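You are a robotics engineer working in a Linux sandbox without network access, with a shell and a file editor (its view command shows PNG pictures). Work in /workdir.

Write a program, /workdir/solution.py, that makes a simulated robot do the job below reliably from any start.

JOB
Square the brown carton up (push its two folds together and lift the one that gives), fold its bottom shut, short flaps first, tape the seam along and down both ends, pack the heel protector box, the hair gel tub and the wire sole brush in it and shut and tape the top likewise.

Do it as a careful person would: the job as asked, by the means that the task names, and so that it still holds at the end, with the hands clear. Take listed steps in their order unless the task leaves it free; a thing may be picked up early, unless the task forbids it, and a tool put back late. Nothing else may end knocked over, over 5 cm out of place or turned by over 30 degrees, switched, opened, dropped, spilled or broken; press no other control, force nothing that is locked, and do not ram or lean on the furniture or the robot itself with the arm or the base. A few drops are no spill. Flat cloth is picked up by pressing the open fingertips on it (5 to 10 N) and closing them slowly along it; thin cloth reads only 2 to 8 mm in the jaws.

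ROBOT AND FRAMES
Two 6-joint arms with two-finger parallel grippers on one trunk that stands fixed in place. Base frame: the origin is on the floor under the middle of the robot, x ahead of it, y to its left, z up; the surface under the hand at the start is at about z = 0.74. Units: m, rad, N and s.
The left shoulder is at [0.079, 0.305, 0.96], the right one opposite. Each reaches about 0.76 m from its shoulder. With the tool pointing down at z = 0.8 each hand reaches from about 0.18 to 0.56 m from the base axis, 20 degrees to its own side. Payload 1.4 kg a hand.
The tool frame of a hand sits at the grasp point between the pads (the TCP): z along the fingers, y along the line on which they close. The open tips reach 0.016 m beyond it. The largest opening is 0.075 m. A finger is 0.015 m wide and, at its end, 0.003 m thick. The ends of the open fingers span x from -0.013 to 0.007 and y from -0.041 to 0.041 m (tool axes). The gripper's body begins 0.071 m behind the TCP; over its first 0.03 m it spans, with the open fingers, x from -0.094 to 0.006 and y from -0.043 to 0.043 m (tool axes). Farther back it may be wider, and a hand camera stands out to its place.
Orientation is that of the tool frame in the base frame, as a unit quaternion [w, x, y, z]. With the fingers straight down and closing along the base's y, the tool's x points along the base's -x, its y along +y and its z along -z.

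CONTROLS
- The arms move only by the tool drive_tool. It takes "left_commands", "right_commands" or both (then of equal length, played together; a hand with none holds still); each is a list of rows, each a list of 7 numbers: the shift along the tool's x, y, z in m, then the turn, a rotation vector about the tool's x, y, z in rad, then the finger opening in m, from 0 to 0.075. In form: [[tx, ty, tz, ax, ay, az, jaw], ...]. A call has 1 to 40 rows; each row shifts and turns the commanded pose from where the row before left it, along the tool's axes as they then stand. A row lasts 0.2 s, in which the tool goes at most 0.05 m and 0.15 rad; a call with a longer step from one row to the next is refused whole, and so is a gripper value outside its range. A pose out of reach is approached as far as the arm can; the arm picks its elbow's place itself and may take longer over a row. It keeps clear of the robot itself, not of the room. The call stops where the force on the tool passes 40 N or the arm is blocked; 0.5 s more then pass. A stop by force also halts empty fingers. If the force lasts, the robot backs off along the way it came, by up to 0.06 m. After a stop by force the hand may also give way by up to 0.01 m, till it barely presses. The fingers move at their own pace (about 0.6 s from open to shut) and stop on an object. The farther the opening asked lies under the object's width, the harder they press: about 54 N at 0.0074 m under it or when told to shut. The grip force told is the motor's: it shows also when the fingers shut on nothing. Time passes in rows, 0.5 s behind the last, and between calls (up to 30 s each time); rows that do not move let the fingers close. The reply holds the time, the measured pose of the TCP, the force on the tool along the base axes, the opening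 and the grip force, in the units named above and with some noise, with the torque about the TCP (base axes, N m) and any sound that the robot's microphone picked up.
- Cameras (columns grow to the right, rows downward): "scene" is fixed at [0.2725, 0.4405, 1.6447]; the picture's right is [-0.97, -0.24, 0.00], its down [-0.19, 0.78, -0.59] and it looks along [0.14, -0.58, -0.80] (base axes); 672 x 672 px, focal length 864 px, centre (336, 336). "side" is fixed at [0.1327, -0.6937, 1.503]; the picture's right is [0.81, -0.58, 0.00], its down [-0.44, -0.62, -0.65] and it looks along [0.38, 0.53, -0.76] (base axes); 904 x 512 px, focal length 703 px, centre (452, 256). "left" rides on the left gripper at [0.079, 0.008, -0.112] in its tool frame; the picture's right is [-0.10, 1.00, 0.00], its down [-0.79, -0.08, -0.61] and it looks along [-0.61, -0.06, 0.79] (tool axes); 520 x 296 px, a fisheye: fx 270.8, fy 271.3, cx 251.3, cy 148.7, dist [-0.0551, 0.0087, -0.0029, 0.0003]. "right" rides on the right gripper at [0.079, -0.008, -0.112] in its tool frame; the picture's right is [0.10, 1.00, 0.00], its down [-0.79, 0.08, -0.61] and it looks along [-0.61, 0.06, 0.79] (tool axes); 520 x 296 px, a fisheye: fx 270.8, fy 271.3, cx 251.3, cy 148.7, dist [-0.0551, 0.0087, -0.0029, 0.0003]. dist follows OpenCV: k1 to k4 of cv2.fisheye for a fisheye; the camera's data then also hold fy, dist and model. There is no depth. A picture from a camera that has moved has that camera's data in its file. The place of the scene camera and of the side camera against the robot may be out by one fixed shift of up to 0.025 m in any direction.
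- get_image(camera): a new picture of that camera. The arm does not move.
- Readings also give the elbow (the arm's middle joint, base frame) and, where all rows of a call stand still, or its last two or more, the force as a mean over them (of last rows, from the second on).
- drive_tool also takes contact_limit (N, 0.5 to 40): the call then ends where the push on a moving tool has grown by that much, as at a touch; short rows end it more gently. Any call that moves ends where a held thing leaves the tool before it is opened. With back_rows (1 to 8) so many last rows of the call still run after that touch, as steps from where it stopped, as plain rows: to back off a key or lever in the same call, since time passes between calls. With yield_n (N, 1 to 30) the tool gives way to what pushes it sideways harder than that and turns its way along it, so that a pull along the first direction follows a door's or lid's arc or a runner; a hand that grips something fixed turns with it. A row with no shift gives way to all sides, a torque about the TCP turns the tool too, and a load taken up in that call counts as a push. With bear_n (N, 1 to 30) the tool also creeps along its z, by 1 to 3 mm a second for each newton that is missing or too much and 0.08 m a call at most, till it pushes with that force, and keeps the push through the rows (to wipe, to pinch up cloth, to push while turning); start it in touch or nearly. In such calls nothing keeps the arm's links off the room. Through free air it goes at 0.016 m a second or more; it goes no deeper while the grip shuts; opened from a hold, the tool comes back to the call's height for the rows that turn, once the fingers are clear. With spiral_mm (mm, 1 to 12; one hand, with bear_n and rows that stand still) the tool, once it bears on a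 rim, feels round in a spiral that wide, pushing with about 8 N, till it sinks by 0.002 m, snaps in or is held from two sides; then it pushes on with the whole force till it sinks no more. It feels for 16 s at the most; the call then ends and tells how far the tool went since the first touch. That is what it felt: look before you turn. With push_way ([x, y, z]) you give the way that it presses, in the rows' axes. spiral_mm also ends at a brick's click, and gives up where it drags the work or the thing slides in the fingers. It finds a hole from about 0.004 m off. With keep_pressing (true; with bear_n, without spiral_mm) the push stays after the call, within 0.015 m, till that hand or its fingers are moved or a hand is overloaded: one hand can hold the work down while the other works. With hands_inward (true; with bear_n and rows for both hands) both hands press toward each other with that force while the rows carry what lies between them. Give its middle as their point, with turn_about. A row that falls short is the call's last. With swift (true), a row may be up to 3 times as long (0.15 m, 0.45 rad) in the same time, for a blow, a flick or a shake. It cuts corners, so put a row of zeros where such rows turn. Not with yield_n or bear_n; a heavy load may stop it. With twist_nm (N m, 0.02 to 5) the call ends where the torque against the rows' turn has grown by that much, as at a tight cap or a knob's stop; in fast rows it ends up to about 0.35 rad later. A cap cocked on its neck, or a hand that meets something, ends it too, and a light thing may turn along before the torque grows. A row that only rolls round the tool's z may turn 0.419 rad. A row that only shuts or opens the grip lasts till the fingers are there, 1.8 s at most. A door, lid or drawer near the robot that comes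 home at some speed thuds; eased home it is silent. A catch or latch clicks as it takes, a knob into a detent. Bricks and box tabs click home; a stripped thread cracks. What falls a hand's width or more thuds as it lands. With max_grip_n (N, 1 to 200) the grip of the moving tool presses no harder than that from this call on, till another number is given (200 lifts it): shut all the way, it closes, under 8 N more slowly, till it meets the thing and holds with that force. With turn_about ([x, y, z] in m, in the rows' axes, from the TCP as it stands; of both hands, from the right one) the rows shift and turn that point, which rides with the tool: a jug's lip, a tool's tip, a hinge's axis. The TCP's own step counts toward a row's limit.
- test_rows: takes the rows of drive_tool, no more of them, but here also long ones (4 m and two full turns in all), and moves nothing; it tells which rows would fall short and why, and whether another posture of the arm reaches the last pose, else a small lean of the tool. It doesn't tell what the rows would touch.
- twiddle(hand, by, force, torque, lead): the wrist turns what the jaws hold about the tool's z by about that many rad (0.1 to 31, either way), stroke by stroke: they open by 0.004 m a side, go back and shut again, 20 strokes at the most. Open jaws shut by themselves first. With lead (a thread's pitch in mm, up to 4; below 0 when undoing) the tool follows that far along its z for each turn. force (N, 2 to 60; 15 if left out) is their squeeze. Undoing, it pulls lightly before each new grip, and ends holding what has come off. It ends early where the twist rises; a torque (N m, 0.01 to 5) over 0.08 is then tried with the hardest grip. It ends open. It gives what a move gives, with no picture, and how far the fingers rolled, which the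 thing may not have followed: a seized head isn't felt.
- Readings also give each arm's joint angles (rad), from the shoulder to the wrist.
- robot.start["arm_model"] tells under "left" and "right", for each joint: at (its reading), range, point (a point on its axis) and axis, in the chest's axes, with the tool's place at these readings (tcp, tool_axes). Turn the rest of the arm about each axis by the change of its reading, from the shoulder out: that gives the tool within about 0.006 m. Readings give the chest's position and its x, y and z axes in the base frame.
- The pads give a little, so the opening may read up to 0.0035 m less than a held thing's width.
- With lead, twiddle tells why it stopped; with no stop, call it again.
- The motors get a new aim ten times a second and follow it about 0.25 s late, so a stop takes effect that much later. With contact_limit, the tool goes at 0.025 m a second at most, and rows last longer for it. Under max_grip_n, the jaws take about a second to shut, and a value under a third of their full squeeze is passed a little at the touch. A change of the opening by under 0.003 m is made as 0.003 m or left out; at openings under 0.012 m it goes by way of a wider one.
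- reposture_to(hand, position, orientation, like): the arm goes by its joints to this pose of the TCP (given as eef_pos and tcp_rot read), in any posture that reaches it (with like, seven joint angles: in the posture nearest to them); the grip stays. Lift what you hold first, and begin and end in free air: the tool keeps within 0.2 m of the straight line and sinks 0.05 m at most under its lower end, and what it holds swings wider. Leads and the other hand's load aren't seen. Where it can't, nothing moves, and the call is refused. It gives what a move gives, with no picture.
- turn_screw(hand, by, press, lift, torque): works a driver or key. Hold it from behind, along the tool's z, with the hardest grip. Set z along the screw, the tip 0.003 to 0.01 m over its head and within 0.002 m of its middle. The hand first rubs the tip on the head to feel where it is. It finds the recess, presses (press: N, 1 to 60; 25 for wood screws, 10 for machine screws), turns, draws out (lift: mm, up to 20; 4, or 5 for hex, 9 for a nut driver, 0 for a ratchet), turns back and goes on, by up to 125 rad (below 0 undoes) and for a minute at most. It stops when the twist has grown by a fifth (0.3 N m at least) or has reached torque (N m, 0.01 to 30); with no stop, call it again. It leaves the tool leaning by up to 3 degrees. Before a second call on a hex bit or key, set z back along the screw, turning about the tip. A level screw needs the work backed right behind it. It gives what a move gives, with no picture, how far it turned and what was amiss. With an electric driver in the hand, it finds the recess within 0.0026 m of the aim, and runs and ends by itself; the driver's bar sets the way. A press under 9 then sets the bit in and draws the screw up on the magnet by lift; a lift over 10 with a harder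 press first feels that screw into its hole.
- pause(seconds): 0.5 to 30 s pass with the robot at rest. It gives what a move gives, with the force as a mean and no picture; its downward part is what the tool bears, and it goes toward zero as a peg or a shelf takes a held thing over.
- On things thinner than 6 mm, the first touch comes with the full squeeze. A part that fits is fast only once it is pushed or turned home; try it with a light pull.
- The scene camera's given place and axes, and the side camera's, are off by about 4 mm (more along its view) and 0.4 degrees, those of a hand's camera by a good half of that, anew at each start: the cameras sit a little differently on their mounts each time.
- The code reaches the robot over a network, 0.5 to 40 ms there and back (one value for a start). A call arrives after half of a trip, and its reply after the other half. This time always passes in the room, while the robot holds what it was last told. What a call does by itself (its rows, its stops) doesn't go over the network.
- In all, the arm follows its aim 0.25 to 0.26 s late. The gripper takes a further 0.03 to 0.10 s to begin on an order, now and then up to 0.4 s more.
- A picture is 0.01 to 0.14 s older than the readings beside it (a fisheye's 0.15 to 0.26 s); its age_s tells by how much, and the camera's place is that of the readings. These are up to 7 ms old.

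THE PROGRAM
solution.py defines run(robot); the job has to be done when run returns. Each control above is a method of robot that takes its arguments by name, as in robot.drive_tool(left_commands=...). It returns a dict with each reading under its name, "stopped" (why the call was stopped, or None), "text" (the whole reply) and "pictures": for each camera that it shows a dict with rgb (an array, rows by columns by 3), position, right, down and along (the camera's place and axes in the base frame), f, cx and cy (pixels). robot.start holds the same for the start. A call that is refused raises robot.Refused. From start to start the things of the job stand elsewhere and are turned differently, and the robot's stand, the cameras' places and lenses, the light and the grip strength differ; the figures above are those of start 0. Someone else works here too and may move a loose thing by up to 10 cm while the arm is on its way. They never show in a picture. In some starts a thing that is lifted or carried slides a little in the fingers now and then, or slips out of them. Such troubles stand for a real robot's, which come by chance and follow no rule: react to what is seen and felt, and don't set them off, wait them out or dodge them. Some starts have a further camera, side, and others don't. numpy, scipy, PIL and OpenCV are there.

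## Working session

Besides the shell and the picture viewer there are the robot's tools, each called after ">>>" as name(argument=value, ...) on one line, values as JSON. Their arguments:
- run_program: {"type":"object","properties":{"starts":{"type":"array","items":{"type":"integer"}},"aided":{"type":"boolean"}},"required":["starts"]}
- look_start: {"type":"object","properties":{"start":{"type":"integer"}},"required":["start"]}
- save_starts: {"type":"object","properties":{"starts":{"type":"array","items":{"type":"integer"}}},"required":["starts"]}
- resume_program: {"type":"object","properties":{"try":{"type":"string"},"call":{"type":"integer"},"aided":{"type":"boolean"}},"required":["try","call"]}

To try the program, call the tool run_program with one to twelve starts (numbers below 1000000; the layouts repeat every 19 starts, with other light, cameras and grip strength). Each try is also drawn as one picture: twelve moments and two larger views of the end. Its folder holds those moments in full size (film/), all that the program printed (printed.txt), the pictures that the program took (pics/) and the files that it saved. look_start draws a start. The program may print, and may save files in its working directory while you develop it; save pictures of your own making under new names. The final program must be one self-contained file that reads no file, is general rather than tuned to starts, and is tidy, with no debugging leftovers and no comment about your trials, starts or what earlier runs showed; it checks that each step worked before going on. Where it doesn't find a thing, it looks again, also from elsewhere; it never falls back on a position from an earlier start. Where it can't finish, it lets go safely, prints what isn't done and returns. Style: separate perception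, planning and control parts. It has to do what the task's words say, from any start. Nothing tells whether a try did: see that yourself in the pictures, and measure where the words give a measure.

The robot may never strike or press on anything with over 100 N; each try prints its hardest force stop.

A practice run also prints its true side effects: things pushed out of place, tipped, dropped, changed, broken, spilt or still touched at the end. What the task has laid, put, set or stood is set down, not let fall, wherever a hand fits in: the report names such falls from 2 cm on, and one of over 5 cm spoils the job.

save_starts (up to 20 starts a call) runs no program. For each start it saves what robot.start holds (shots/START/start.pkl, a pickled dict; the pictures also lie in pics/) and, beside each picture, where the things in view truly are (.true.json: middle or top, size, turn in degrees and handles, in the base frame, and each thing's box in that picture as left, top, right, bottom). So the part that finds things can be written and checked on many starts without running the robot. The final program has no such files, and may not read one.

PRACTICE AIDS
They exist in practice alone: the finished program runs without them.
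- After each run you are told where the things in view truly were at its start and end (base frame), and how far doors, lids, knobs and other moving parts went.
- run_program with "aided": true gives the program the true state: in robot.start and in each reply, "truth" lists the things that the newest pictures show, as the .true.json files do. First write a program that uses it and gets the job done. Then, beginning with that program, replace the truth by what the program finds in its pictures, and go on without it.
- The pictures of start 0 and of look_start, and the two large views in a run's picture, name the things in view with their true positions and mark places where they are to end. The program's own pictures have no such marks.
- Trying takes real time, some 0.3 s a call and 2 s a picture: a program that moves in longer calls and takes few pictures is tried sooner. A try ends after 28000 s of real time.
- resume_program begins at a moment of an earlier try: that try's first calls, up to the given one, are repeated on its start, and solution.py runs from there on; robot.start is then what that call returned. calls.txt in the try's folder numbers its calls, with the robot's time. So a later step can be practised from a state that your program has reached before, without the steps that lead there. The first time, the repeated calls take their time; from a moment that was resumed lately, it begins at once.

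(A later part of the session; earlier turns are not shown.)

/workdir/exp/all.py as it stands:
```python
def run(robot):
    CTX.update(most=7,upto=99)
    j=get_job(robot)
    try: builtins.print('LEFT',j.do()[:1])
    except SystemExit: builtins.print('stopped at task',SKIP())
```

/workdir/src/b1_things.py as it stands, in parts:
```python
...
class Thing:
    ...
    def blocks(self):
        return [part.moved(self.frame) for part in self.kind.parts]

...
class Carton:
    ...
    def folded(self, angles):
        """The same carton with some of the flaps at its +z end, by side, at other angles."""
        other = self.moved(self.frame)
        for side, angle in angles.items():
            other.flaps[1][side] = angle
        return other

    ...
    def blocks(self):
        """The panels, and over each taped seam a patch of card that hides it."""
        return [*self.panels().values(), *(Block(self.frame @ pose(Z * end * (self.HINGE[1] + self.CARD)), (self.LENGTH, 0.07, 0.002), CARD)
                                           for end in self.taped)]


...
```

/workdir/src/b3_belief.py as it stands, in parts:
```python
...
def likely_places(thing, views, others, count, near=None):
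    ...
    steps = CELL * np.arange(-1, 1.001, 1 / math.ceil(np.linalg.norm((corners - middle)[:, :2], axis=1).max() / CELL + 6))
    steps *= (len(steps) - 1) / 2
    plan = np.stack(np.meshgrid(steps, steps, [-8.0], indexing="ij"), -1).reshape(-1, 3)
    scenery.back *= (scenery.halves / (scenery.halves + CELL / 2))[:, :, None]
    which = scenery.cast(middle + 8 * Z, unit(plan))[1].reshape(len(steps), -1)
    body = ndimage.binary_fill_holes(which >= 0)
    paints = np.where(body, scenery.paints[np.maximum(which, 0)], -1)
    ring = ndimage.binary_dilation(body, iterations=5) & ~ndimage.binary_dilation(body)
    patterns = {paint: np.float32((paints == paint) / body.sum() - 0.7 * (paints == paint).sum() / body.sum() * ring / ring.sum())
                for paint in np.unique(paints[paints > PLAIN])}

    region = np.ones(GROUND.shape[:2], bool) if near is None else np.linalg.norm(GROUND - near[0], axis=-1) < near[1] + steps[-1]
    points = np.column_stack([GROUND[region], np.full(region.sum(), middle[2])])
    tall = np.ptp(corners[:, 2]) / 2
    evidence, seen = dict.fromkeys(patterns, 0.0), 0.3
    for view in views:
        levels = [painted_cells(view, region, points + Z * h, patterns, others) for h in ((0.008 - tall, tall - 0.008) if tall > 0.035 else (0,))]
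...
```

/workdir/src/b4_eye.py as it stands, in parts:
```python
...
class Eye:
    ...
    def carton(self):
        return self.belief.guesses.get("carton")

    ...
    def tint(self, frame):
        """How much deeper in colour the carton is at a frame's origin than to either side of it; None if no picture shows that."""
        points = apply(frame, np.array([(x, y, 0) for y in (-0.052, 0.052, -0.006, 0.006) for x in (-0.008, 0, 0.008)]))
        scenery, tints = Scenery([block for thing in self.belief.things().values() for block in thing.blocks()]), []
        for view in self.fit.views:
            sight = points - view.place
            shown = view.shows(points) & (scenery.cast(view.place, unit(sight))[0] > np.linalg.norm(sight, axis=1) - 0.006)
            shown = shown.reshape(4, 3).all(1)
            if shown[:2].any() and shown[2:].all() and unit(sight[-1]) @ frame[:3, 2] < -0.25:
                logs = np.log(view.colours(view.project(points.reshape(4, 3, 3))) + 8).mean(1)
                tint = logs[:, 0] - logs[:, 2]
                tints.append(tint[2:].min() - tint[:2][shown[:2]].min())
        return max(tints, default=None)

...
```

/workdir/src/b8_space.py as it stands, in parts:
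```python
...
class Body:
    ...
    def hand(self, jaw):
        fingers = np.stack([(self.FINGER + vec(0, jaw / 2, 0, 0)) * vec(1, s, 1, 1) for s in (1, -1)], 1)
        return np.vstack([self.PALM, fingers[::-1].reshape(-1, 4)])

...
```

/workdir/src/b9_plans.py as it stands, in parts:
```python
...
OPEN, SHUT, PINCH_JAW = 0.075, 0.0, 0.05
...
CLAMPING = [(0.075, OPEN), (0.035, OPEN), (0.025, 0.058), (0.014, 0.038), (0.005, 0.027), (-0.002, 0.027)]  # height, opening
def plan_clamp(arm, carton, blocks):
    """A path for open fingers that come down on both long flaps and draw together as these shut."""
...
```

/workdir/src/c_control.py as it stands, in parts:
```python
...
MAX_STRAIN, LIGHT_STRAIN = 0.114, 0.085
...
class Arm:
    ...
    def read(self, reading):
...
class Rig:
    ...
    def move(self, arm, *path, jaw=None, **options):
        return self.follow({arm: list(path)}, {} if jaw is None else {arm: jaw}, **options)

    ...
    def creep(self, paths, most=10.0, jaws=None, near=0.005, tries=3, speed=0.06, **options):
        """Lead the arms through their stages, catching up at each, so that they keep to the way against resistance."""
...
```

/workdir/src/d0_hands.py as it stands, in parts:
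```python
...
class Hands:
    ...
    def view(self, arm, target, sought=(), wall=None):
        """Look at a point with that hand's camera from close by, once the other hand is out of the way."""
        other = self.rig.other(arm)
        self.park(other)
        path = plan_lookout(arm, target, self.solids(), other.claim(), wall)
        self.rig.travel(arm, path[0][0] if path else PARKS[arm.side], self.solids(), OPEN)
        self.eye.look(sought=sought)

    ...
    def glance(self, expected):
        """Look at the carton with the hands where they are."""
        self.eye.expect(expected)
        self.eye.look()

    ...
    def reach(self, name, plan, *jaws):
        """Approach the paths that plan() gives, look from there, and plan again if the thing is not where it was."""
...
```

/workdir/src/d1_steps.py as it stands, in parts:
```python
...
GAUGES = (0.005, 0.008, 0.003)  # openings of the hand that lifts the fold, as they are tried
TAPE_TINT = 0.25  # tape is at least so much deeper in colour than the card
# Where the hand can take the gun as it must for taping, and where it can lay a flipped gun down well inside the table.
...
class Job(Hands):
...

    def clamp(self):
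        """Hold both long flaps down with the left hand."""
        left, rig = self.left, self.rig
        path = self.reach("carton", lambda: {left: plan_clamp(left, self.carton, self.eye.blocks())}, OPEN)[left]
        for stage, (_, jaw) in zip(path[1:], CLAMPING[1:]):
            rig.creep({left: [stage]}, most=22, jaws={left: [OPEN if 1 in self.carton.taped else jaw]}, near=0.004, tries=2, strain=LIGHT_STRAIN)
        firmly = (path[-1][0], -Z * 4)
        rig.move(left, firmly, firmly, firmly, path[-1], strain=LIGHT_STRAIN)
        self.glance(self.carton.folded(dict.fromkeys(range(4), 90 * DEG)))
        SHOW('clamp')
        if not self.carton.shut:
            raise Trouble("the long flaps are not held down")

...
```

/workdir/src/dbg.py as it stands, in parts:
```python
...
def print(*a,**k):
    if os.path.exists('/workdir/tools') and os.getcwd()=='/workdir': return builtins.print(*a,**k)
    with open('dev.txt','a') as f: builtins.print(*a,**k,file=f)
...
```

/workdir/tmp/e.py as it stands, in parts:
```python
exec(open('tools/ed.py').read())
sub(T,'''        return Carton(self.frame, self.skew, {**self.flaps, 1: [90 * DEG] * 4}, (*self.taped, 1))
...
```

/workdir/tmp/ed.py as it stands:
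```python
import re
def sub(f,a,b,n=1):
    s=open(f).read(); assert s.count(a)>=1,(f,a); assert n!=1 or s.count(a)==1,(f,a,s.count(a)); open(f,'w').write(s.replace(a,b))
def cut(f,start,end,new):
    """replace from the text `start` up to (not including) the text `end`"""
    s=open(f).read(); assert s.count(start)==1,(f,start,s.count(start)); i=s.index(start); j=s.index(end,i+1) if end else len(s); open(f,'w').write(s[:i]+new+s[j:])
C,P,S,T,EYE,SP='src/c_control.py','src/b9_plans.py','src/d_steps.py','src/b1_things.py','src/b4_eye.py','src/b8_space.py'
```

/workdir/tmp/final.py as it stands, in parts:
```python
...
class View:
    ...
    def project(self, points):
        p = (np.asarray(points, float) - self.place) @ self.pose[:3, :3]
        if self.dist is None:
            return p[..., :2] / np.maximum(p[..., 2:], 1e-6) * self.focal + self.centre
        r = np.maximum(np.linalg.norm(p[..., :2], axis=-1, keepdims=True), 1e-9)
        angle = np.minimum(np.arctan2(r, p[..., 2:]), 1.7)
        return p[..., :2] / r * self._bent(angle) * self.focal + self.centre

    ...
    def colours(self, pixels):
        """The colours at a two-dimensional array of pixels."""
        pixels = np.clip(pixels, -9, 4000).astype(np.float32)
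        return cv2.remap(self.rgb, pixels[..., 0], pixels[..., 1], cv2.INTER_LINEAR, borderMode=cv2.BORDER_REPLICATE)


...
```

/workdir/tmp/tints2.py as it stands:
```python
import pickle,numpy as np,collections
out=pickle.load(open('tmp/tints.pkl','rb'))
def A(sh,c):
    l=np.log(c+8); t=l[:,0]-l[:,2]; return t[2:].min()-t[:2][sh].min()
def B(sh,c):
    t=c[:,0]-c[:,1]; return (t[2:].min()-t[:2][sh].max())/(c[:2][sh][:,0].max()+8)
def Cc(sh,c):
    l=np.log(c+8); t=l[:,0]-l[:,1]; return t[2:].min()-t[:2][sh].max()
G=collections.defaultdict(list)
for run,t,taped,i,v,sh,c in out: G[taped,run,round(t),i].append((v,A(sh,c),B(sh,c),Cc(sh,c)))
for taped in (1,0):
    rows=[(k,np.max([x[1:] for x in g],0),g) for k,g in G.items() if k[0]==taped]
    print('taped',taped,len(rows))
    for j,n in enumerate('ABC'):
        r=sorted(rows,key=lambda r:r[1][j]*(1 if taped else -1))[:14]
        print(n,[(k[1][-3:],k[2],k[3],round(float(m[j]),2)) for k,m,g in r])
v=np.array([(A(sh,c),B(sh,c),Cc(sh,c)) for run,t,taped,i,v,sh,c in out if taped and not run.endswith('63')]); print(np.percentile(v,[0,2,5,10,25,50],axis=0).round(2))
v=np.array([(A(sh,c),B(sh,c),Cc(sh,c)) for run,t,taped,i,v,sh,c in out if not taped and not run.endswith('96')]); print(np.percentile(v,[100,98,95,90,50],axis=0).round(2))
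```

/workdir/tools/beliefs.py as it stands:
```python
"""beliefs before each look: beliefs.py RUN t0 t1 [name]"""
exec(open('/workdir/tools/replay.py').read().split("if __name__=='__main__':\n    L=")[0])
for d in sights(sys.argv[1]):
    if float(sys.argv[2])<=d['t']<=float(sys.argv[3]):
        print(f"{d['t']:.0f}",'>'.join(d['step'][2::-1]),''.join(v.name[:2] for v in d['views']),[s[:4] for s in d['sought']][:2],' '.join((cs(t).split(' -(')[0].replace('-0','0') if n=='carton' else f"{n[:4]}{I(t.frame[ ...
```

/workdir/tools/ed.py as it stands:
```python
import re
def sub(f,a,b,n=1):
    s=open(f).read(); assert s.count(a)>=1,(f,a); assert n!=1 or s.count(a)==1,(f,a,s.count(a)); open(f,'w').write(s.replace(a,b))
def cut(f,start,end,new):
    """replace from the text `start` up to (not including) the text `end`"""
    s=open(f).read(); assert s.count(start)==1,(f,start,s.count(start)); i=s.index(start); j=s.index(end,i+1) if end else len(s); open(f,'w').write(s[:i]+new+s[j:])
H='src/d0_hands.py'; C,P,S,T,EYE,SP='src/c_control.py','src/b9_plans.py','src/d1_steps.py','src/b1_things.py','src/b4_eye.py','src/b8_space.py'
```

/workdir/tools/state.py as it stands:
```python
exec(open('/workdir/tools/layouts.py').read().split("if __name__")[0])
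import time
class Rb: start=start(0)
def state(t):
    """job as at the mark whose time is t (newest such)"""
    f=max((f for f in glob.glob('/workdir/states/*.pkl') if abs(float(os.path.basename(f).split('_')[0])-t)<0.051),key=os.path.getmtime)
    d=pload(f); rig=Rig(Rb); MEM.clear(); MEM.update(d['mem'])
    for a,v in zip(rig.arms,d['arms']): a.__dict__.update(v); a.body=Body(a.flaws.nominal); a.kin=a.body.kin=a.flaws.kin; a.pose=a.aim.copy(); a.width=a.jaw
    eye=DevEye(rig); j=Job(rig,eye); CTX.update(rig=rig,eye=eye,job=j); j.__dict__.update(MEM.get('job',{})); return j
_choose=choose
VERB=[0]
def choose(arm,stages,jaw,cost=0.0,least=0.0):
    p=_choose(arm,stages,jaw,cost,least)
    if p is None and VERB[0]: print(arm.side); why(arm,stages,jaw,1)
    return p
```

```bash
cd /workdir && cat >> tmp/tints2.py <<'EOF'
print('untaped walls',sorted([(round(float(B(sh,c)),3),run[-3:],round(t),v) for run,t,taped,i,v,sh,c in out if not taped and i>2 and not run.endswith('96')])[::-1][:8])
print('taped walls',sorted([(round(float(B(sh,c)),3),run[-3:],round(t),v,i) for run,t,taped,i,v,sh,c in out if taped and i>2])[:12])
EOF
python3 tmp/tints2.py | tail -2; sed -n '/t932/,$p' runs/112_start63/dev.txt | cut -c1-160 | sed 's/np.float32//g'; sed -n '/t8[0-9][0-9]/,/t932/p' runs/112_start63/dev.txt | cut -c1-160 | tail -14; grep -n "^STICKING" -B12 -A40 src/b9_plans.py
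```

```text
untaped walls [(0.002, 't51', 334, 'side'), (0.001, 't97', 317, 'side'), (-0.001, 't97', 341, 'side'), (-0.001, 't97', 300, 'left'), (-0.002, 't97', 300, 'side'), (-0.003, '104', 889, 'side'), (-0.003, '104', 363, 'side'), (-0.004, '103', 876, 'left')]
taped walls [(-0.009, 't63', 940, 'left', 3), (0.072, 't97', 462, 'side', 4), (0.082, 't96', 988, 'left', 3), (0.117, 't99', 953, 'scene', 3), (0.118, 't60', 449, 'side', 4), (0.125, 't96', 595, 'scene', 4), (0.125, 't96', 1112, 'scene', 4), (0.131, 't96', 743, 'scene', 4), (0.135, '103', 1010, 'side', 4), (0.14, '100', 1013, 'side', 4), (0.141, 't51', 457, 'side', 3), (0.141, 't96', 1282, 'scene', 4)]
<t932.5 c855> tints [(0.08256531), (0.013893127), (-0.012451649), (-0.012721539), None]
[rolled] ?
<t971.6 c887> took gun 0.0218
[clamp] ?
held ('(-2 -0 -3)', '(-1 1 -1)')
felt (-0 0 0)
A step did not work: out of reach
   @t1044.8 shut>tape>draw_gun>creep>_logged>follow 
  <snap>[again] ?
<t1084.3 c971> took gun 0.0218
[clamp] ?
held ('(-2 0 -2)', '(-0 1 -1)')
  <snap, rip>felt (-1 1 0)
felt (-0 -0 4)
felt (-0 -0 3)
   @t1160.7 shut>tape>approach the hands cannot get there
nudge left (2, -0.048100000000000004, np.float64(0.03)) c(484 -232 787) yaw-57 z(-0 -3 100) sk2 +(90 90 90 90) -(90 90 90 90)
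[nudged] ?
<t1210.4 c1073> tints [0.72, 0.73, 0.76, 0.02, 0.62]
took gun 0.0218
[clamp] ?
held ('(-1 0 -2)', '(-1 1 -1)')
felt (4 -9 -0)
felt (-0 -0 3)
felt (0 0 -6)
   @t1310.8 shut>tape>approach the hands cannot get there
nudge right (0, -0.048100000000000004, np.float64(0.03)) c(466 -198 788) yaw-56 z(-0 -2 100) sk1 +(90 90 90 90) -(90 90 90 90)
[nudged] ?
<t1357.9 c1198> tints [0.72, 0.69, 0.77, 0.01, 0.53]
took gun 0.0218
[clamp] ?
held ('(-2 1 -1)', '(-1 1 -1)')
felt (3 -5 -0)
felt (-0 -0 4)
felt (0 0 -3)
felt (-4 7 0)
felt (-0 0 0)
  <snap, rip>  <snap>  <right hand out of reach, approached as far as the arm can: row 4 (row 4: the arm would meet the other arm; short by 0.01 m and 0.017 rad
<t1503.1 c1320> tints [0.71, 0.68, 0.77, 0.66, 0.53]
<t1515.5 c1333> Done: shutting and taping the top
took gun 0.0218
<t1537.3 c1360> Done: putting the tape gun back
462-    stages.append(Stage(stages[-1].poses, shut, -Z * 14))
463-    path = choose(arm, stages, 0.06, 2 * np.abs(turns[:, :, 2] @ u - 0.65))
464-    return path and path[:-1]
465-
466-
467-# =============================================================================
468-# Planning: taping
469-# =============================================================================
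470-
471-_END, _TOP = Carton.LENGTH / 2 + Carton.CARD + Gun.RADIUS, Carton.HINGE[1] + Carton.CARD + Gun.RADIUS
472-# The roller's x and z on the carton, the gun's tilt in degrees, and its push along x and downward.
473-# The tape tears where it spans more than about 0.05 m without being pressed on.
474:STICKING = [(_END + 0.03, 0, 0, 0, 0), (_END, 0, 0, 0, 0), *((_END - 0.005, z, 0, -5, 0) for z in (0, 0.016))]
475-UP_AND_ON = [*((_END - 0.005, z, 0, -5, 0) for z in (0.032, 0.044)), (_END - 0.005, _TOP - 0.005, 0, -2, 0),
476-             (0.082, _TOP + 0.001, 7, 0, 0), (0.076, _TOP, 9, 0, 6), *((x, _TOP, 12, 0, 8) for x in (0.065, 0.04, 0.01))]
477-ALONG = [(x, _TOP, tilt, 0, 8) for x, tilt in ((-0.015, 22), (-0.04, 33), (-0.06, 44), (-0.08, 55))]
478-OVER = [(-0.097, _TOP, 58, 0, 5), (-0.115, _TOP - 0.002, 60, 0, 1), (-_END - 0.01, 0.04, 62, 0, 0), (-_END - 0.006, 0.024, 62, 0, 0)]
479-DOWN = [(-_END, z, 62, 5, 0) for z in (0.024, 0.014, 0.005)]
480-CUTTING = [(-_END, 0.005, tilt, 2, 0) for tilt in (52, 44, 36, 28, 20)]
481-
482-
483-def plan_taping(carton, hold, moments):
484-    """The path of the hand for some moments of the taping; hold is the gun's frame in the hand's."""
485-    u = carton.frame[:3, 0]
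486-    path = []
487-    for x, z, tilt, along, down in moments:
488-        turn = rot(np.cross(u, Z) * tilt * DEG) @ np.column_stack([-Z, u, np.cross(u, Z)])
489-        path.append((pose(apply(carton.frame, (x, 0, z)) - turn @ Gun.ROLLER, turn) @ inverse(hold), u * along - Z * down))
490-    return path
491-
492-
493-def can_tape(arm, carton, hold):
494-    """Whether the hand reaches all of the way."""
495-    return min(arm.margin(*stage) for stage in plan_taping(carton, hold, STICKING + UP_AND_ON + ALONG + OVER + DOWN + CUTTING[:-1])) > 0.03
496-
497-
498-def plan_steady(arm, carton, blocks, claim, least):
499-    """A path for a fingertip that reaches in from the left and presses the shut carton on the table, beside the tape."""
500-    turns, space = TURNS[(TURNS[:, 1, 2] < -0.6) & (TURNS[:, 2, 2] < -0.1)], around(blocks, carton, ALL, claim)
501-
502-    def plan(x, y):
503-        spot = apply(carton.frame, (x, y, Carton.HINGE[1] + Carton.CARD))
504-        stages = [Stage(touching(spot + Z * h, Z, turns), space, -Z * push) for h, push in ((0.03, 0), (0, 0), (0, 13))]
505-        return choose(arm, stages, SHUT, 1.5 * (1 + turns[:, 2, 2]), least)
506-
507-    return next(filter(None, (plan(x, y) for x, y in ((-0.02, 0.035), (-0.05, 0.035), (-0.06, 0.048), (-0.08, 0.04)))), None)
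508-
509-
510-SHUTTING_PLACES = vec(0.44, -0.21, -56 * DEG), vec(0.47, -0.22, -55 * DEG)  # x, y and yaw for the bottom and for the top
511-
512-
513-def can_shut(left, right, carton, blocks):
514-    """Whether the hands can do all that has to be done at the open end of the carton where it stands."""
```

```bash
cd /workdir && sed -n 446,465p src/b9_plans.py; cat src/c_control.py
```

```text
    stages.append(Stage(shifted(stages[-1].poses, Z * 0.08), stages[-1].space))
    stages.insert(0, Stage(shifted(stages[0].poses, Z * 0.03 + carton.frame[:3, 0] * 0.01), stages[0].space))
    facing = -turns[:, :, 2] @ carton.flap(RIGHT, 1, angles[0])[:3, 1]
    return choose(arm, stages, SHUT, np.where(facing > 0.05, 1 + turns[:, 2, 2], np.inf), -0.002)


CLAMPING = [(0.075, OPEN), (0.035, OPEN), (0.025, 0.058), (0.014, 0.038), (0.005, 0.027), (-0.002, 0.027)]  # height, opening


def plan_clamp(arm, carton, blocks):
    """A path for open fingers that come down on both long flaps and draw together as these shut."""
    u, f = carton.frame[:3, 0], carton.frame[:3, 1]
    turns = turns_about(f)
    shut = around(blocks, carton.folded(dict.fromkeys(range(4), 90 * DEG)), ALL)
    seam = apply(carton.frame, (-0.06, 0, Carton.HINGE[1] + Carton.CARD))
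    stages = [Stage(touching(seam + Z * height, Z, turns), shut) for height, _ in CLAMPING]
    stages.append(Stage(stages[-1].poses, shut, -Z * 14))
    path = choose(arm, stages, 0.06, 2 * np.abs(turns[:, :, 2] @ u - 0.65))
    return path and path[:-1]



# =============================================================================
# Control
# =============================================================================

ROW_TIME, MAX_ROWS = 0.2, 40
STIFFNESS = vec(80, 80, 80, 10, 10, 10)  # N m per rad, from the shoulder to the wrist
LEVERS = vec(0.5, 0.5, 0.35, 0.25, 0.19, 0.06)  # about how far the fingertips are from each joint's axis
FINGERTIP = vec(0, 0, 0.016)
NO_FORCE = np.zeros(3)
# An arm that ends a call much farther from its command counts as blocked: in a firm push, and in a light one.
MAX_STRAIN, LIGHT_STRAIN = 0.114, 0.085


class Trouble(Exception):
    """A step that did not work."""


class OutOfReach(Trouble):
    """A step that cannot be done where the thing now is."""


class Arm:
    """One arm: its model, its last reading, its true pose by that, the pose aimed at and the pose that it was told for it."""

    def __init__(self, side, reading, model):
        self.side = side
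        self.flaws = Flaws(Kinematics(model[side], np.array(reading["chest position"])))
        self.body = Body(self.flaws.nominal)
        self.kin = self.body.kin = self.flaws.kin
        self.carry()
        self.read(reading)
        self.aim, self.told, self.adrift = self.pose, self.reading, False
        self.push = NO_FORCE  # the force that the working point of the tool is to exert
        self.trim = np.zeros(6)  # what is added to the joints against friction and unforeseen loads
        self.jaw = OPEN if self.width > OPEN - 0.003 else self.width

    def read(self, reading):
        w, x, y, z = reading[self.side + "_tcp_rot"]
        self.reading = pose(reading[self.side + "_eef_pos"], Rotation.from_quat([x, y, z, w]).as_matrix())
        self.force = np.array(reading.get(self.side + "_mean force", reading[self.side + "_ft_force"]))
        self.moment = np.array(reading[self.side + "_moment"])
        self.width = reading[self.side + "_grip_width"]
        self.q = np.array(reading[self.side + "_joint angles"])[[0, 1, 3, 4, 5, 6]]
        self.stance = self.q, self.kin.burden(self.q, self.weight_at, self.weight)
        self.pose = self.flaws.true(self.reading, *self.stance)

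    def calibrate(self, flaws):
        """Take a better guess at the arm's flaws; the arm itself stays where it is."""
        before, self.flaws, self.kin, self.body.kin = self.pose, flaws, flaws.kin, flaws.kin
        self.pose = flaws.true(self.reading, *self.stance)
        self.aim = self.pose @ inverse(before) @ self.aim

    def carry(self, cargo=np.zeros((0, 4)), weight=0.0, weight_at=np.zeros(3)):
        """Note what the hand holds: its balls, its weight and where that acts."""
        self.cargo, self.weight, self.weight_at, self.point = cargo, weight, weight_at, FINGERTIP

    def relax(self):
        """Aim at where the hand is."""
        self.aim, self.push, self.trim = self.pose, NO_FORCE, np.zeros(6)

    @property
    def lag(self):
        """From where the working point is to where it is aimed, leaving out the way in which it pushes."""
        lag = apply(self.aim, self.point) - apply(self.pose, self.point)
        return lag - self.push * (self.push @ lag) / max(self.push @ self.push, 1e-9)

    def give(self, T, push):
        """The posture at a pose, and how far its soft joints give way under the load and the push."""
        q = self.kin.joints(T)
        torque = sum((force[..., None, :] @ self.kin.jacobian(q, apply(T, point))[..., :3, :])[..., 0, :]
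                     for point, force in ((self.point, push), (self.weight_at, Z * self.weight)))
        return q, torque / STIFFNESS

    def loaded(self, T, push, strain=MAX_STRAIN):
        """The pose to tell so that the soft arm stands at T while it bears its load and pushes."""
        q, give = self.give(T, push)
        behind = (T if gap(T, self.pose)[0] < 0.04 else self.aim)[:3, 3] - self.pose[:3, 3]
        motors = q - self.flaws.sag * self.kin.burden(q, self.weight_at, self.weight)
        shares = np.arange(25, -1, -1)[:, None] / 25
        told = self.flaws.nominal.forward(motors + shares * (give + self.trim)) @ inverse(self.kin.forward(q)) @ T
        bearable = np.linalg.norm(told[:, :3, 3] - told[-1, :3, 3] + behind, axis=1) < strain
        return told[bearable.argmax() if bearable.any() else -1]

    def retrim(self, most, gain=0.8, evenly=False):
        """Make up for what the arm trails behind its aim, with about so many newtons at most: in each joint, or evenly in all."""
        limit = most * LEVERS / STIFFNESS
        wanted = shifted(self.aim, apply(self.pose, self.point) + self.lag - apply(self.aim, self.point))
        trim = self.trim + gain * (self.kin.joints(wanted) - self.kin.joints(self.pose))
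        self.trim = trim / max(1, np.abs(trim / limit).max()) if evenly else np.clip(trim, -limit, limit)

    def margin(self, T, push=NO_FORCE):
        """How far (rad) the arm stays from its limits at a pose, and at the pose that it is told for that."""
        q, give = self.give(T, push)
        return np.minimum(self.kin.margin(T), self.kin.slack(q + give))

    def held(self, jaw=None):
        """The balls that ride on the tool: its cargo, then the hand."""
        return np.vstack([self.cargo, self.body.hand(max(self.jaw, self.width) if jaw is None else jaw)])

    def claim(self, path=None, jaw=None):
        """The room that the arm takes from the other one along a path: truly, and as the robot reckons it."""
        held, stances = self.held(jaw), [self.give(*stage) for stage in path or [(self.aim, self.push)]]
        return np.hstack([(self.body.balls(q, held), self.body.reckoned(q + give, held)) for q, give in stances])


class Rig:
    """The robot, driven by tool poses in the base frame. A stage is a pose, or a pose and a push."""

    def __init__(self, robot, model=None):
        self.robot = robot
        self.left, self.right = self.arms = [Arm(s, robot.start, model or robot.start["arm_model"]) for s in SIDES]
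        self.reply, self.sounds = robot.start, []

    def note(self, reply):
        """Take in a reply: its readings and the sounds that it tells of."""
        self.reply = reply
        self.sounds += re.findall(r"\w+", " ".join(re.findall(r"heard:(.*)", reply["text"])))
        for arm in self.arms:
            arm.read(reply)
        return reply

    def follow(self, paths, jaws=None, speed=0.15, spin=0.6, strain=MAX_STRAIN, **options):
        """Lead the arms through their lists of stages, in step. Returns why it stopped just short of the end, or None."""
        jaws, paths = jaws or {}, dict(paths)
        for a in self.arms:
            if a.adrift:
                self._take_over(a)
                paths.setdefault(a, [(a.aim, a.push)])
        arms = [a for a in self.arms if a in paths or a in jaws]
        steps = {a: [(a.aim, a.push, a.told)] for a in arms}
        stages = max([len(p) for p in paths.values()] + [1])
        for i in range(stages):
            goals, most = {}, strain if i == stages - 1 else MAX_STRAIN
            for a in arms:
                stage = paths[a][min(i, len(paths[a]) - 1)] if a in paths else (a.aim, a.push)
                aim, push = stage if isinstance(stage, tuple) else (stage, NO_FORCE)
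                goals[a] = (aim, push, a.loaded(aim, push, most) if a in paths else a.told)
            gaps = [gap(steps[a][-1][2], goals[a][2]) for a in arms]
            count = max(1, *(math.ceil(max(d / speed, r / spin) / ROW_TIME - 1e-6) for d, r in gaps))
            for a in arms:
                start, goal = steps[a][-1], goals[a]
                steps[a] += [(blend(start[0], goal[0], s), (1 - s) * start[1] + s * goal[1], blend(start[2], goal[2], s))
                             for s in np.arange(1, count + 1) / count]
        for a in arms:
            a.jaw = float(np.clip(jaws.get(a, a.jaw), SHUT, OPEN))
        for first in range(0, len(steps[arms[0]]) - 1, MAX_ROWS):
            parts = {a: steps[a][first:first + MAX_ROWS + 1] for a in arms}
            rows = {a.side + "_commands": [self._row(A[2], B[2], a.jaw) for A, B in zip(p, p[1:])]
                    for a, p in parts.items()}
            reply = self.note(self.robot.drive_tool(**rows, **options))
            stopped = reply["stopped"] or ("out of reach" if "out of reach" in reply["text"] else None)
            for a in arms:
                a.aim, a.push, a.told = steps[a][-1] if stopped else parts[a][-1]
            if stopped:
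                for a in self.arms if reply["stopped"] else arms:
                    a.trim, a.adrift = a.trim / 2, True
                if "force" in stopped or max(gap(a.pose, a.aim)[0] for a in arms) > 0.035:
                    for a in self.arms:
                        a.relax()
                    raise Trouble(stopped)
                return stopped
        return None

    def _take_over(self, arm):
        """After a stop the robot's command for the arm is not known; give it a new one where the arm stands."""
        x, y, z, w = Rotation.from_matrix(arm.reading[:3, :3]).as_quat()
        arm.told, arm.adrift = arm.reading, False
        try:
            self.note(self.robot.reposture_to(hand=arm.side, position=arm.told[:3, 3].tolist(), orientation=[w, x, y, z],
                                              like=np.insert(arm.q, 2, 0.0).tolist()))
        except self.robot.Refused as refusal:
            print("The %s arm keeps the command that it was stopped with: %s" % (arm.side, refusal))

    @staticmethod
    def _row(A, B, jaw):
        step = inverse(A) @ B
        return [float(v) for v in (*step[:3, 3], *rotvec(step[:3, :3]), jaw)]

    def move(self, arm, *path, jaw=None, **options):
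        return self.follow({arm: list(path)}, {} if jaw is None else {arm: jaw}, **options)

    def other(self, arm):
        return self.right if arm is self.left else self.left

    def travel(self, arm, goal, blocks, jaw=None, speed=0.24):
        """Take an arm through free air to a pose, round the blocks and the other arm."""
        arm.trim = np.zeros(6)
        held = arm.held(None if jaw is None else max(jaw, arm.width))
        ends, claim = arm.kin.joints(np.array([arm.aim, goal])), self.other(arm).claim()
        route = (find_route(arm.body, held, Obstacles([*blocks, background(arm.body.balls(ends, held))], claim), *ends)
                 or find_route(arm.body, held, Obstacles(blocks, claim), *ends))
        if route is None:
            raise Trouble("the %s arm has no free way" % arm.side)
        path = []
        for a, b in zip(route, route[1:]):
            count = max(1, math.ceil(np.abs(b - a).max() / 0.02))
            path += [arm.kin.forward(a + (b - a) * k / count) for k in range(1, count + 1)]
        rows = [arm.aim]
        for T, ahead in zip(path, path[1:]):
            far, turn = gap(rows[-1], ahead)
            if max(far / speed, turn / 0.7) > 0.9 * ROW_TIME:
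                rows.append(T)
        self.move(arm, *rows[1:], goal, jaw=jaw, speed=speed, spin=0.7)

    def creep(self, paths, most=10.0, jaws=None, near=0.005, tries=3, speed=0.06, **options):
        """Lead the arms through their stages, catching up at each, so that they keep to the way against resistance."""
        for i in range(max(len(p) for p in paths.values())):
            lags = dict.fromkeys(paths, np.inf)
            for _ in range(tries):
                stopped = self.follow({a: [p[min(i, len(p) - 1)]] for a, p in paths.items()},
                                      {a: j[i] for a, j in (jaws or {}).items()}, speed=speed, **options)
                if stopped:
                    return stopped
                for a in paths:
                    stuck = np.linalg.norm(a.lag) > max(0.7 * lags[a], 0.01)
                    a.retrim(most, 2.0 if stuck else 0.8)
                    lags[a] = np.linalg.norm(a.lag)
                if max(lags.values()) < near:
                    break
        return None

    def settle(self, arm, rounds=2):
        """Take out what the soft arm trails behind its aim in free air."""
        for _ in range(rounds):
            if max(np.multiply(gap(arm.pose, arm.aim), (1, 0.1))) < 0.002:
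                break
            arm.retrim(10.0, evenly=True)
            self.move(arm, arm.aim)

    def grip(self, arm, jaw, **options):
        return self.follow({}, {arm: jaw}, **options)

    def rest(self, seconds=0.5):
        self.note(self.robot.pause(seconds=seconds))
```

```bash
cd /workdir && cat tools/seg.py | head -20; python3 tools/seg.py 113_start96 315 345 l | cut -c1-170; echo; python3 tools/seg.py 113_start96 463 500 l | cut -c1-170
```

```text
"""seg.py RUN t0 t1 side [thing]: hand, lag, force and a thing's truth call by call"""
exec(open('/workdir/tools/state.py').read())
import sys
run,t0,t1,side=sys.argv[1],float(sys.argv[2]),float(sys.argv[3]),{'l':'left','r':'right'}[sys.argv[4][0]]
for l in load_log('runs/'+run):
    if t0<=l['t']<=t1:
        r=l[side]; s=''
        for n,t in l['truth'].items():
            if len(sys.argv)>5 and sys.argv[5] in n and not n.startswith('brown'): s=f"{I(t['centre'],1000)} y{t['yaw']:.0f} t{t.get('tilt')}"
        if len(sys.argv)>5 and sys.argv[5]=='carton' and true_carton(l['truth']): s=cs(true_carton(l['truth']))
        extra=[x for x in r['text'].split('\n') if x.strip() and not x.startswith(('time_s','left_','right_','chest','left joints allow','right joints allow')) and 'stops so far' not in x]
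        print(l['t'],I(apply(r['pose'],TIP),1000),'z'+I(r['pose'][:3,2],100),'lag'+I(apply(r['aim'],TIP)-apply(r['pose'],TIP),1000),'F'+I(r['F']),r['w'],s.replace('-0 ','0 '),' '.join(extra)[:60])
316.7 (403 -172 949) z(40 -52 -76) lag(-3 5 -3) F(6 -8 5) 0.075  
317.5 (403 -170 949) z(40 -52 -75) lag(-3 4 -3) F(8 -10 4) 0.075  
318.9 (403 -170 947) z(41 -52 -75) lag(-3 3 -11) F(1 -2 3) 0.0584  
319.6 (402 -170 946) z(41 -52 -75) lag(-2 3 -10) F(3 -5 6) 0.0585  
320.8 (403 -169 935) z(40 -52 -75) lag(-3 2 -9) F(0 -1 8) 0.0396  
321.6 (402 -172 931) z(40 -53 -75) lag(-2 5 -6) F(-4 5 6) 0.0396  
322.5 (405 -170 927) z(41 -53 -74) lag(-4 4 -11) F(-2 1 8) 0.0265  
323.3 (404 -171 927) z(41 -53 -74) lag(-4 4 -10) F(3 -5 10) 0.0265  
324.0 (403 -172 920) z(41 -53 -75) lag(-3 5 -11) F(2 -2 10) 0.0264  
324.7 (404 -170 917) z(41 -53 -75) lag(-4 3 -8) F(-4 5 8) 0.0264  
326.3 (402 -171 908) z(40 -51 -76) lag(-2 5 1) F(-3 5 8) 0.0263  
336.2 (402 -171 908) z(40 -52 -76) lag(-2 4 1) F(0 -0 10) 0.0263  
337.0 (402 -171 908) z(40 -52 -76) lag(-2 4 1) F(1 -0 9) 0.0263  
337.8 (402 -171 908) z(40 -52 -76) lag(-2 4 1) F(1 0 8) 0.0263  
341.8 (402 -171 908) z(40 -52 -76) lag(-2 4 1) F(-1 -0 9) 0.0263  
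342.9 (402 -171 908) z(40 -52 -76) lag(-2 4 1) F(1 -1 9) 0.0263  
344.6 (402 -171 908) z(40 -52 -76) lag(-2 4 1) F(0 0 10) 0.0263  heard: rip

464.7 (400 -172 945) z(39 -50 -77) lag(-2 0 4) F(6 -9 3) 0.075  
465.4 (399 -172 946) z(39 -50 -77) lag(-0 0 2) F(3 -3 0) 0.075  
466.2 (398 -173 941) z(40 -51 -76) lag(0 1 -2) F(7 -9 2) 0.075  
467.1 (398 -172 931) z(40 -51 -76) lag(0 1 -3) F(1 -1 1) 0.075  
467.9 (399 -172 923) z(40 -51 -76) lag(-0 0 -4) F(2 -2 2) 0.075  
468.6 (398 -171 918) z(40 -51 -76) lag(0 -0 0) F(1 -0 1) 0.075  
469.4 (398 -172 912) z(40 -51 -76) lag(1 0 -1) F(-6 9 -1) 0.075  
471.1 (398 -172 912) z(40 -50 -77) lag(0 0 -0) F(-1 2 -1) 0.075  
479.9 (398 -172 912) z(40 -50 -77) lag(0 0 -0) F(-0 2 -1) 0.075  
480.6 (398 -172 912) z(40 -50 -77) lag(0 0 -0) F(-1 2 0) 0.075  
481.4 (398 -172 912) z(40 -50 -77) lag(0 0 -0) F(-1 2 1) 0.075  
495.4 (398 -172 912) z(40 -50 -77) lag(0 0 -0) F(-2 2 1) 0.075  
496.6 (398 -172 912) z(40 -50 -77) lag(0 1 -0) F(-1 2 -0) 0.075  
498.3 (397 -172 912) z(39 -50 -77) lag(1 0 -0) F(-0 1 0) 0.075  heard: rip
499.4 (397 -172 912) z(39 -50 -77) lag(1 0 -0) F(-1 2 1) 0.075  
```

```bash
cd /workdir && python3 - <<'EOF'
exec(open('tools/ed.py').read())
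sub(EYE,'''        """How much deeper in colour the carton is at a frame's origin than to either side of it; None if no picture shows that."""''',
'''        """How much redder the carton is at a frame's origin than to either side of it; None if no picture shows that.

        Red less green is taken, as a share of the card's brightness, since white glare on the tape does not alter that.
        """''')
sub(EYE,'''                logs = np.log(view.colours(view.project(points.reshape(4, 3, 3))) + 8).mean(1)
                tint = logs[:, 0] - logs[:, 2]
                tints.append(tint[2:].min() - tint[:2][shown[:2]].min())
''','''                red, green, _ = view.colours(view.project(points.reshape(4, 3, 3))).mean(1).T
                beside = np.flatnonzero(shown[:2])
                tints.append(((red - green)[2:].min() - (red - green)[beside].max()) / (red[beside].max() + 8))
''')
sub(S,"TAPE_TINT = 0.25  # tape is at least so much deeper in colour than the card","TAPE_TINT = 0.05  # tape is at least so much redder than the card")
cut(S,'    def clamp(self):','        self.glance(self.carton.folded(dict.fromkeys(range(4), 90','''    def clamp(self):
        """Hold both long flaps down with the left hand. Flaps that tape holds already do not push back, so it has to press them."""
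        left, rig, taped = self.left, self.rig, 1 in self.carton.taped
        path = self.reach("carton", lambda: {left: plan_clamp(left, self.carton, self.eye.blocks())}, OPEN)[left]
        for stage, (_, jaw) in zip(path[1:], CLAMPING[1:]):
            rig.creep({left: [stage]}, most=22, jaws={left: [OPEN if taped else jaw]}, near=0.004, tries=2, strain=LIGHT_STRAIN)
        firmly = (path[-1][0], -Z * (12 if taped else 4))
        rig.move(left, firmly, firmly, firmly, firmly if taped else path[-1], strain=LIGHT_STRAIN)
''')
EOF
sed -n '/Done: turning/,$p' runs/113_start97/dev.txt | cut -c1-200 | head -40; python3 tools/seg.py 113_start97 715 750 l | cut -c1-150; python3 tools/beliefs.py 113_start97 0 770 wire | cut -c1-150 | tail -22; sed -n 535,660p src/b9_plans.py
```

```text
<t560.3 c429> Done: turning the carton over
took heel protector box 0.0493
relayed heel protector box (413 37 740)
<t586.0 c455> took heel protector box 0.0493
held ('(0 3 0)', '(-0 -0 0)')
release (-25 -12 -23) (-6 -1 -4)
   good ?
<t631.4 c497> Done: packing the heel protector box
took hair gel tub 0.0531
relayed hair gel tub (430 40 740)
<t664.3 c523> took hair gel tub 0.0534
held ('(-0 1 -1)', '(-0 -3 0)')
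release (64 -16 -18) (-2 1 -4)
   good ?
<t719.9 c567> Done: packing the hair gel tub
took wire sole brush 0.0
A step did not work: the fingers missed the wire sole brush
   @t741.1 pack>relay>take 
[again] ?
<t761.9 c593>    @t761.9 pack>relay>first_plan no hand can take the wire sole brush
carry left c(470 -220 792) yaw-55 z(0 0 100) sk-0 +(-1 -7 -1 -0) -(90 90 90 90) (0.47, 0.03, 0.03)
[carried] ?
<t792.9 c620>    @t792.9 pack>relay>first_plan no hand can take the wire sole brush
The carton has to stand elsewhere: no hand can take the wire sole brush
place (485 -220 -60)
carry left c(485 -220 792) yaw-60 z(0 0 100) sk-0 +(-1 -6 -1 0) -(90 90 90 90) (0.49, 0.0228, 0.023)
[carried] ?
<t825.5 c648>    @t825.5 pack>relay>first_plan no hand can take the wire sole brush
The carton has to stand elsewhere: no hand can take the wire sole brush
place (455 -220 -60)
carry left c(455 -220 792) yaw-60 z(0 0 100) sk-0 +(-0 -7 -1 0) -(90 90 90 90) (0.36, 0.023, 0.0232)
[carried] ?
<t858.9 c675>    @t858.9 pack>relay>first_plan no hand can take the wire sole brush
The carton has to stand elsewhere: no hand can take the wire sole brush
place (485 -220 -50)
carry left c(485 -220 792) yaw-50 z(0 0 100) sk-0 +(-0 -7 -1 0) -(90 90 90 90) (0.5, 0.0299, 0.0299)
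  <left hand out of reach, approached as far as the arm can: row 1 (row 1: the arm can't take that pose from this posture; short by 0.0 m and 0.052 rad)>[carried] ?
<t893.6 c704>    @t893.6 pack>relay>first_plan no hand can take the wire sole brush
The carton has to stand elsewhere: no hand can take the wire sole brush
place (455 -220 -50)
722.6 (340 289 1029) z(35 -44 -83) lag(-3 2 -0) F(1 0 0) 0.0751  
725.7 (623 218 815) z(46 -25 -85) lag(1 1 -4) F(5 -0 -1) 0.0571  
726.4 (623 220 810) z(46 -25 -85) lag(1 -1 1) F(-6 1 1) 0.0571  
730.5 (659 202 764) z(47 -25 -85) lag(-3 -1 -13) F(-10 2 5) 0.0571  
734.8 (659 203 764) z(47 -24 -85) lag(-3 -2 -12) F(-8 2 8) 0.0571  
735.6 (659 202 763) z(47 -25 -85) lag(-3 -1 -12) F(-5 1 12) 0.0571  
741.1 (674 199 765) z(52 -25 -82) lag(-17 3 -13) F(-5 1 7) 0.0  
743.7 (675 199 767) z(52 -25 -81) lag(-1 -1 -2) F(-2 -1 0) 0.0  
745.0 (655 207 820) z(53 -25 -81) lag(-2 3 2) F(8 -2 -2) 0.0  
747.8 (340 289 1027) z(35 -44 -83) lag(-3 2 1) F(-2 -1 -2) 0.0745  
519 find>search>view scsileri ['cart'] wire(655 201 749)-99
532 turn_over>carry>reach scsile [] wire(656 200 749)-99
558 find>search>view scsileri ['cart'] wire(656 201 749)-99
567 relay>take>reach scsile [] wire(656 201 749)-99
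570 pack>relay>take scsile [] wire(656 201 749)-99
584 pack>relay>put scsile [] wire(657 200 749)-99
595 pack>take>reach scsiri [] wire(656 201 749)-99
598 in_place>pack>take scsiri [] wire(656 201 749)-99
607 pack>stow>reach scsiri [] wire(656 201 749)-99
609 stow>bear>see_held scsileri [] wire(656 201 749)-99
628 find>search>view scsileri ['cart'] wire(657 201 749)-99
640 relay>take>reach scsile [] wire(656 201 749)-99
645 pack>relay>take scsile [] wire(656 201 749)-99
661 pack>relay>put scsile [] wire(657 201 749)-99
674 pack>take>reach scsiri [] wire(656 201 749)-99
678 in_place>pack>take scsiri [] wire(656 201 749)-99
690 pack>stow>reach scsiri [] wire(656 201 749)-99
694 stow>bear>see_held scsileri [] wire(656 201 749)-99
715 find>search>view scsileri ['cart'] wire(656 201 749)-99
727 relay>take>reach scsile [] wire(656 201 749)-99
732 pack>relay>take scsile [] wire(656 200 749)-99
751 find>search>view scsileri ['cart'] wire(656 200 744)-99
    return next((place for place in places if can_shut(left, right, carton.standing(*place), blocks)), places[0])


# =============================================================================
# Planning: taking things and setting them down
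# =============================================================================

STOWING_TILT = 12
TABLE_EDGE = 0.33  # nearer to the robot than this there may be no table


def taking(grips, space):
    """The stages in which a thing is taken at one of the tool poses and lifted."""
    return [Stage(T, space) for T in (grips @ pose(-Z * 0.07), grips, shifted(grips, Z * 0.04))]


def plan_transfer(arm, grips, start, goal, space, jaw, cost=0.0):
    """The stages of taking a thing by one of the grips, followed by those of the same grip at the goal."""
    return choose(arm, taking(start @ grips, space) + taking(goal @ grips, space), jaw, cost, 0.002)


def plan_righting(arm, frame, goal, space):
    """A path that raises the flipped gun by its handle till it hangs, followed by four stages that would do so at a goal.

    Over the goal the hand holds it aslant, so that its nose glides forward as it is lowered and it comes to lie on its plate.
    """
    leans = np.arange(-18, 19, 6) * DEG
    pitch, low, high, pull = (a.reshape(-1, 1) for a in np.meshgrid(np.arange(-30, 31, 10) * DEG, leans, leans, np.arange(7) * 0.03))

    def swing(grip, heading, top, rise):
        out = unit((grip[:3, 3] - arm.kin.base) * (1, 1, 0))
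        stages = [Stage(pose(apply(grip, (ahead, 0, height)) - out * pull * share, grip[:3, :3] @ rot(X * (low + (high - low) * share))
                             @ rot(-Y * (pitch + (top * DEG - pitch) * share)) @ hand(heading)), space)
                  for ahead, height, share in [(0, 0.07, 0), (0, 0, 0), *rise]]
        return choose(arm, stages, OPEN, (np.abs(pitch) + 6 * np.abs(low) + 3 * np.abs(high) + 6 * pull)[:, 0], -0.002)

    for heading, top in ((heading, top) for top in (0, 15, -15, 30) for heading in (0, math.pi)):
        up = swing(frame @ pose(FlippedGun.heavy_at + Z * 0.003), heading, top, [(0, 0.04, 0), (0.02, 0.15, 0.3), (0.08, 0.22, 0.7), (0.14, 0.27, 1)])
        down = up and swing(goal @ pose(FlippedGun.heavy_at * (1, -1, 1)), math.pi - heading, 32 - top, [(0, 0.19, 0.9), (0, 0.24, 1)])
        if down:
            return up + down
    return None


def hanging_hold(tool, hold):
    """The gun's frame in the hand's once it hangs from a tool pose; hold is the frame in which it was taken, flipped."""
    across = -tool[:3, 1] * np.sign(hold[1, 1])
    return inverse(tool) @ pose(tool[:3, 3], axes(np.cross(-Z, across), across)) @ pose(-FlippedGun.heavy_at * (1, -1, 1))


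def good_grips(point, tilts, leans=(0,)):
    """Grips across a good at a point, with the hand's camera toward its +x and raised by the tilts (degrees)."""
    turns = np.array([rot(X * lean * DEG) @ hand(math.pi) @ rot(Y * tilt * DEG) for tilt in tilts for lean in leans])
    return pose(point - turns @ TIP, turns)


def plan_stow(arm, carton, good):
    """A path that lowers a good to its slot in the carton.

    The hand only just fits between the short flaps: tilted, with its camera over the one that is nearer to the slot.
    """
    yaws, end = np.arange(-8, 9, 2) * DEG, np.sign(good.slot[0])
    floor = Carton.CARD - Carton.HINGE[1] + good.grip[2]
    space = around([], carton, [(side, -1) for side in range(4)])
    entering = [((0.05 * end, y, floor + height), lean * DEG) for y, height, lean in ((0.004, 0.19, 16), (0.008, 0.135, 10), (0.005, 0.09, 4))]
    moments = entering + [((*good.slot, floor + height), good.lean) for height in (0.045, 0.03, 0.018, 0.008, 0)]
    stages = [Stage(carton.frame @ pose(place, rot(X * lean) @ rot(np.outer(yaws + math.pi * (end < 0), Z)))
                    @ good_grips(np.zeros(3), [STOWING_TILT]), space) for place, lean in moments]
    return choose(arm, stages, good.size[1], 8 * np.abs(yaws), -0.02)


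def fetching_grips(good):
    """The grips by which a good can be stowed, and what speaks against each."""
    grips = good_grips(good.grip, STOWING_TILT + np.array([-6, 0, 6]), (-12, -6, 0, 6, 12))
    cost = 5 * np.abs(grips[:, 2, 0] - math.sin(STOWING_TILT * DEG)) + 5 * np.abs(grips[:, 2, 1])
    return (good.alike[:, None] @ grips).reshape(-1, 4, 4), np.tile(cost, len(good.alike))


def leeway(arm, stages):
    """How far (rad) the arm stays from its limits, and from so straight an elbow that it would follow its aim badly."""
    return np.min([np.minimum(arm.kin.margin(s.poses), arm.kin.joints(s.poses)[..., 2] - 0.72) for s in stages], 0)


def plan_fetch(arm, good, frame, space):
    grips, cost = fetching_grips(good)
    stages = taking(frame @ grips, space)
    return choose(arm, stages, good.jaw, np.where(leeway(arm, stages) > 0.05, cost, np.inf), 0.002)


def free_places(good, frame, board, blocks):
    """Where a good may be set down, on the board or beside it, the nearest to a frame first."""
    spots = [frame[:2, 3], *((x, y) for x in np.arange(0.27, 0.56, 0.02) for y in np.arange(-0.5, 0.2, 0.02))]
    places = np.array([pose((*spot, TABLE), rot(Z * yaw)) for spot in sorted(spots, key=partial(math.dist, frame[:2, 3]))
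                       for yaw in np.arange(0, 180, 20) * DEG])
    outline = np.array([(x, y, 0.004, 0) for x in (-0.5, -0.25, 0, 0.25, 0.5) for y in (-0.5, 0.5)]) * (*good.size[:2], 1, 1)
    on_board = (np.abs(placed(inverse(board.frame) @ places, outline)[..., :2]) < board.half[:2] - 0.003).all((1, 2))
    places[on_board, 2, 3] += 2 * board.half[2]
    clear = [Obstacles(these).distances(placed(places, outline)).min((1, 2)) for these in (blocks, [board])]
    edge = min(TABLE_EDGE, board.frame[0, 3] - np.abs(board.frame[0, :3]) @ board.half) if board.frame[2, 3] > 0.5 else TABLE_EDGE
    return places[(clear[0] > 0.022) & (on_board | (clear[1] > 0.012) & (places[:, 0, 3] > edge + 0.035))]


def plan_relay(giver, taker, good, frame, board, blocks, carton):
    """A transfer by which one hand puts a good down where the other can take it for stowing."""
    places = free_places(good, frame, board, [*blocks, *carton.panels().values()])
    places = np.concatenate([places, places @ pose(R=rot(Z * math.pi))], 1).reshape(-1, 4, 4)
    space = around(blocks, carton, floors=[board])
    grips, cost = fetching_grips(good)
    poses = places[:, None] @ grips[cost < 0.01][::max(1, len(good.alike) // 2)]
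    margin = leeway(taker, taking(poses, space))
    able = margin > 0.15
    margin[able] *= space.room(taker.body, taker.held(good.jaw), taker.kin.joints(poses[able])) > 0.004
    best = np.flatnonzero(margin.max(1) > 0.15)[:900:3]
    places = places[best]
    price = 3 * np.linalg.norm(places[:, :3, 3] - frame[:3, 3], axis=1) - 3 * np.minimum(margin[best].max(1), 0.4)
    grips = (good.alike[::max(1, len(good.alike) // 8), None] @ good_grips(good.grip * Z, range(-40, 41, 10), range(-30, 31, 10))).reshape(-1, 4, 4)
    grips = grips[np.min([giver.kin.margin(stage.poses) for stage in taking(frame @ grips, space)], 0) > 0.05]
    which, grips = each(range(len(places)), grips)
    which = which.astype(int)
    cost = 2 + 2 * grips[:, 2, 2] + 3 * np.abs(grips[:, 2, 1]) + price[which] - 3 * np.minimum(leeway(giver, taking(frame @ grips, space)), 0)
    return plan_transfer(giver, grips, frame, places[which], space, good.jaw, cost) if len(which) else None
```

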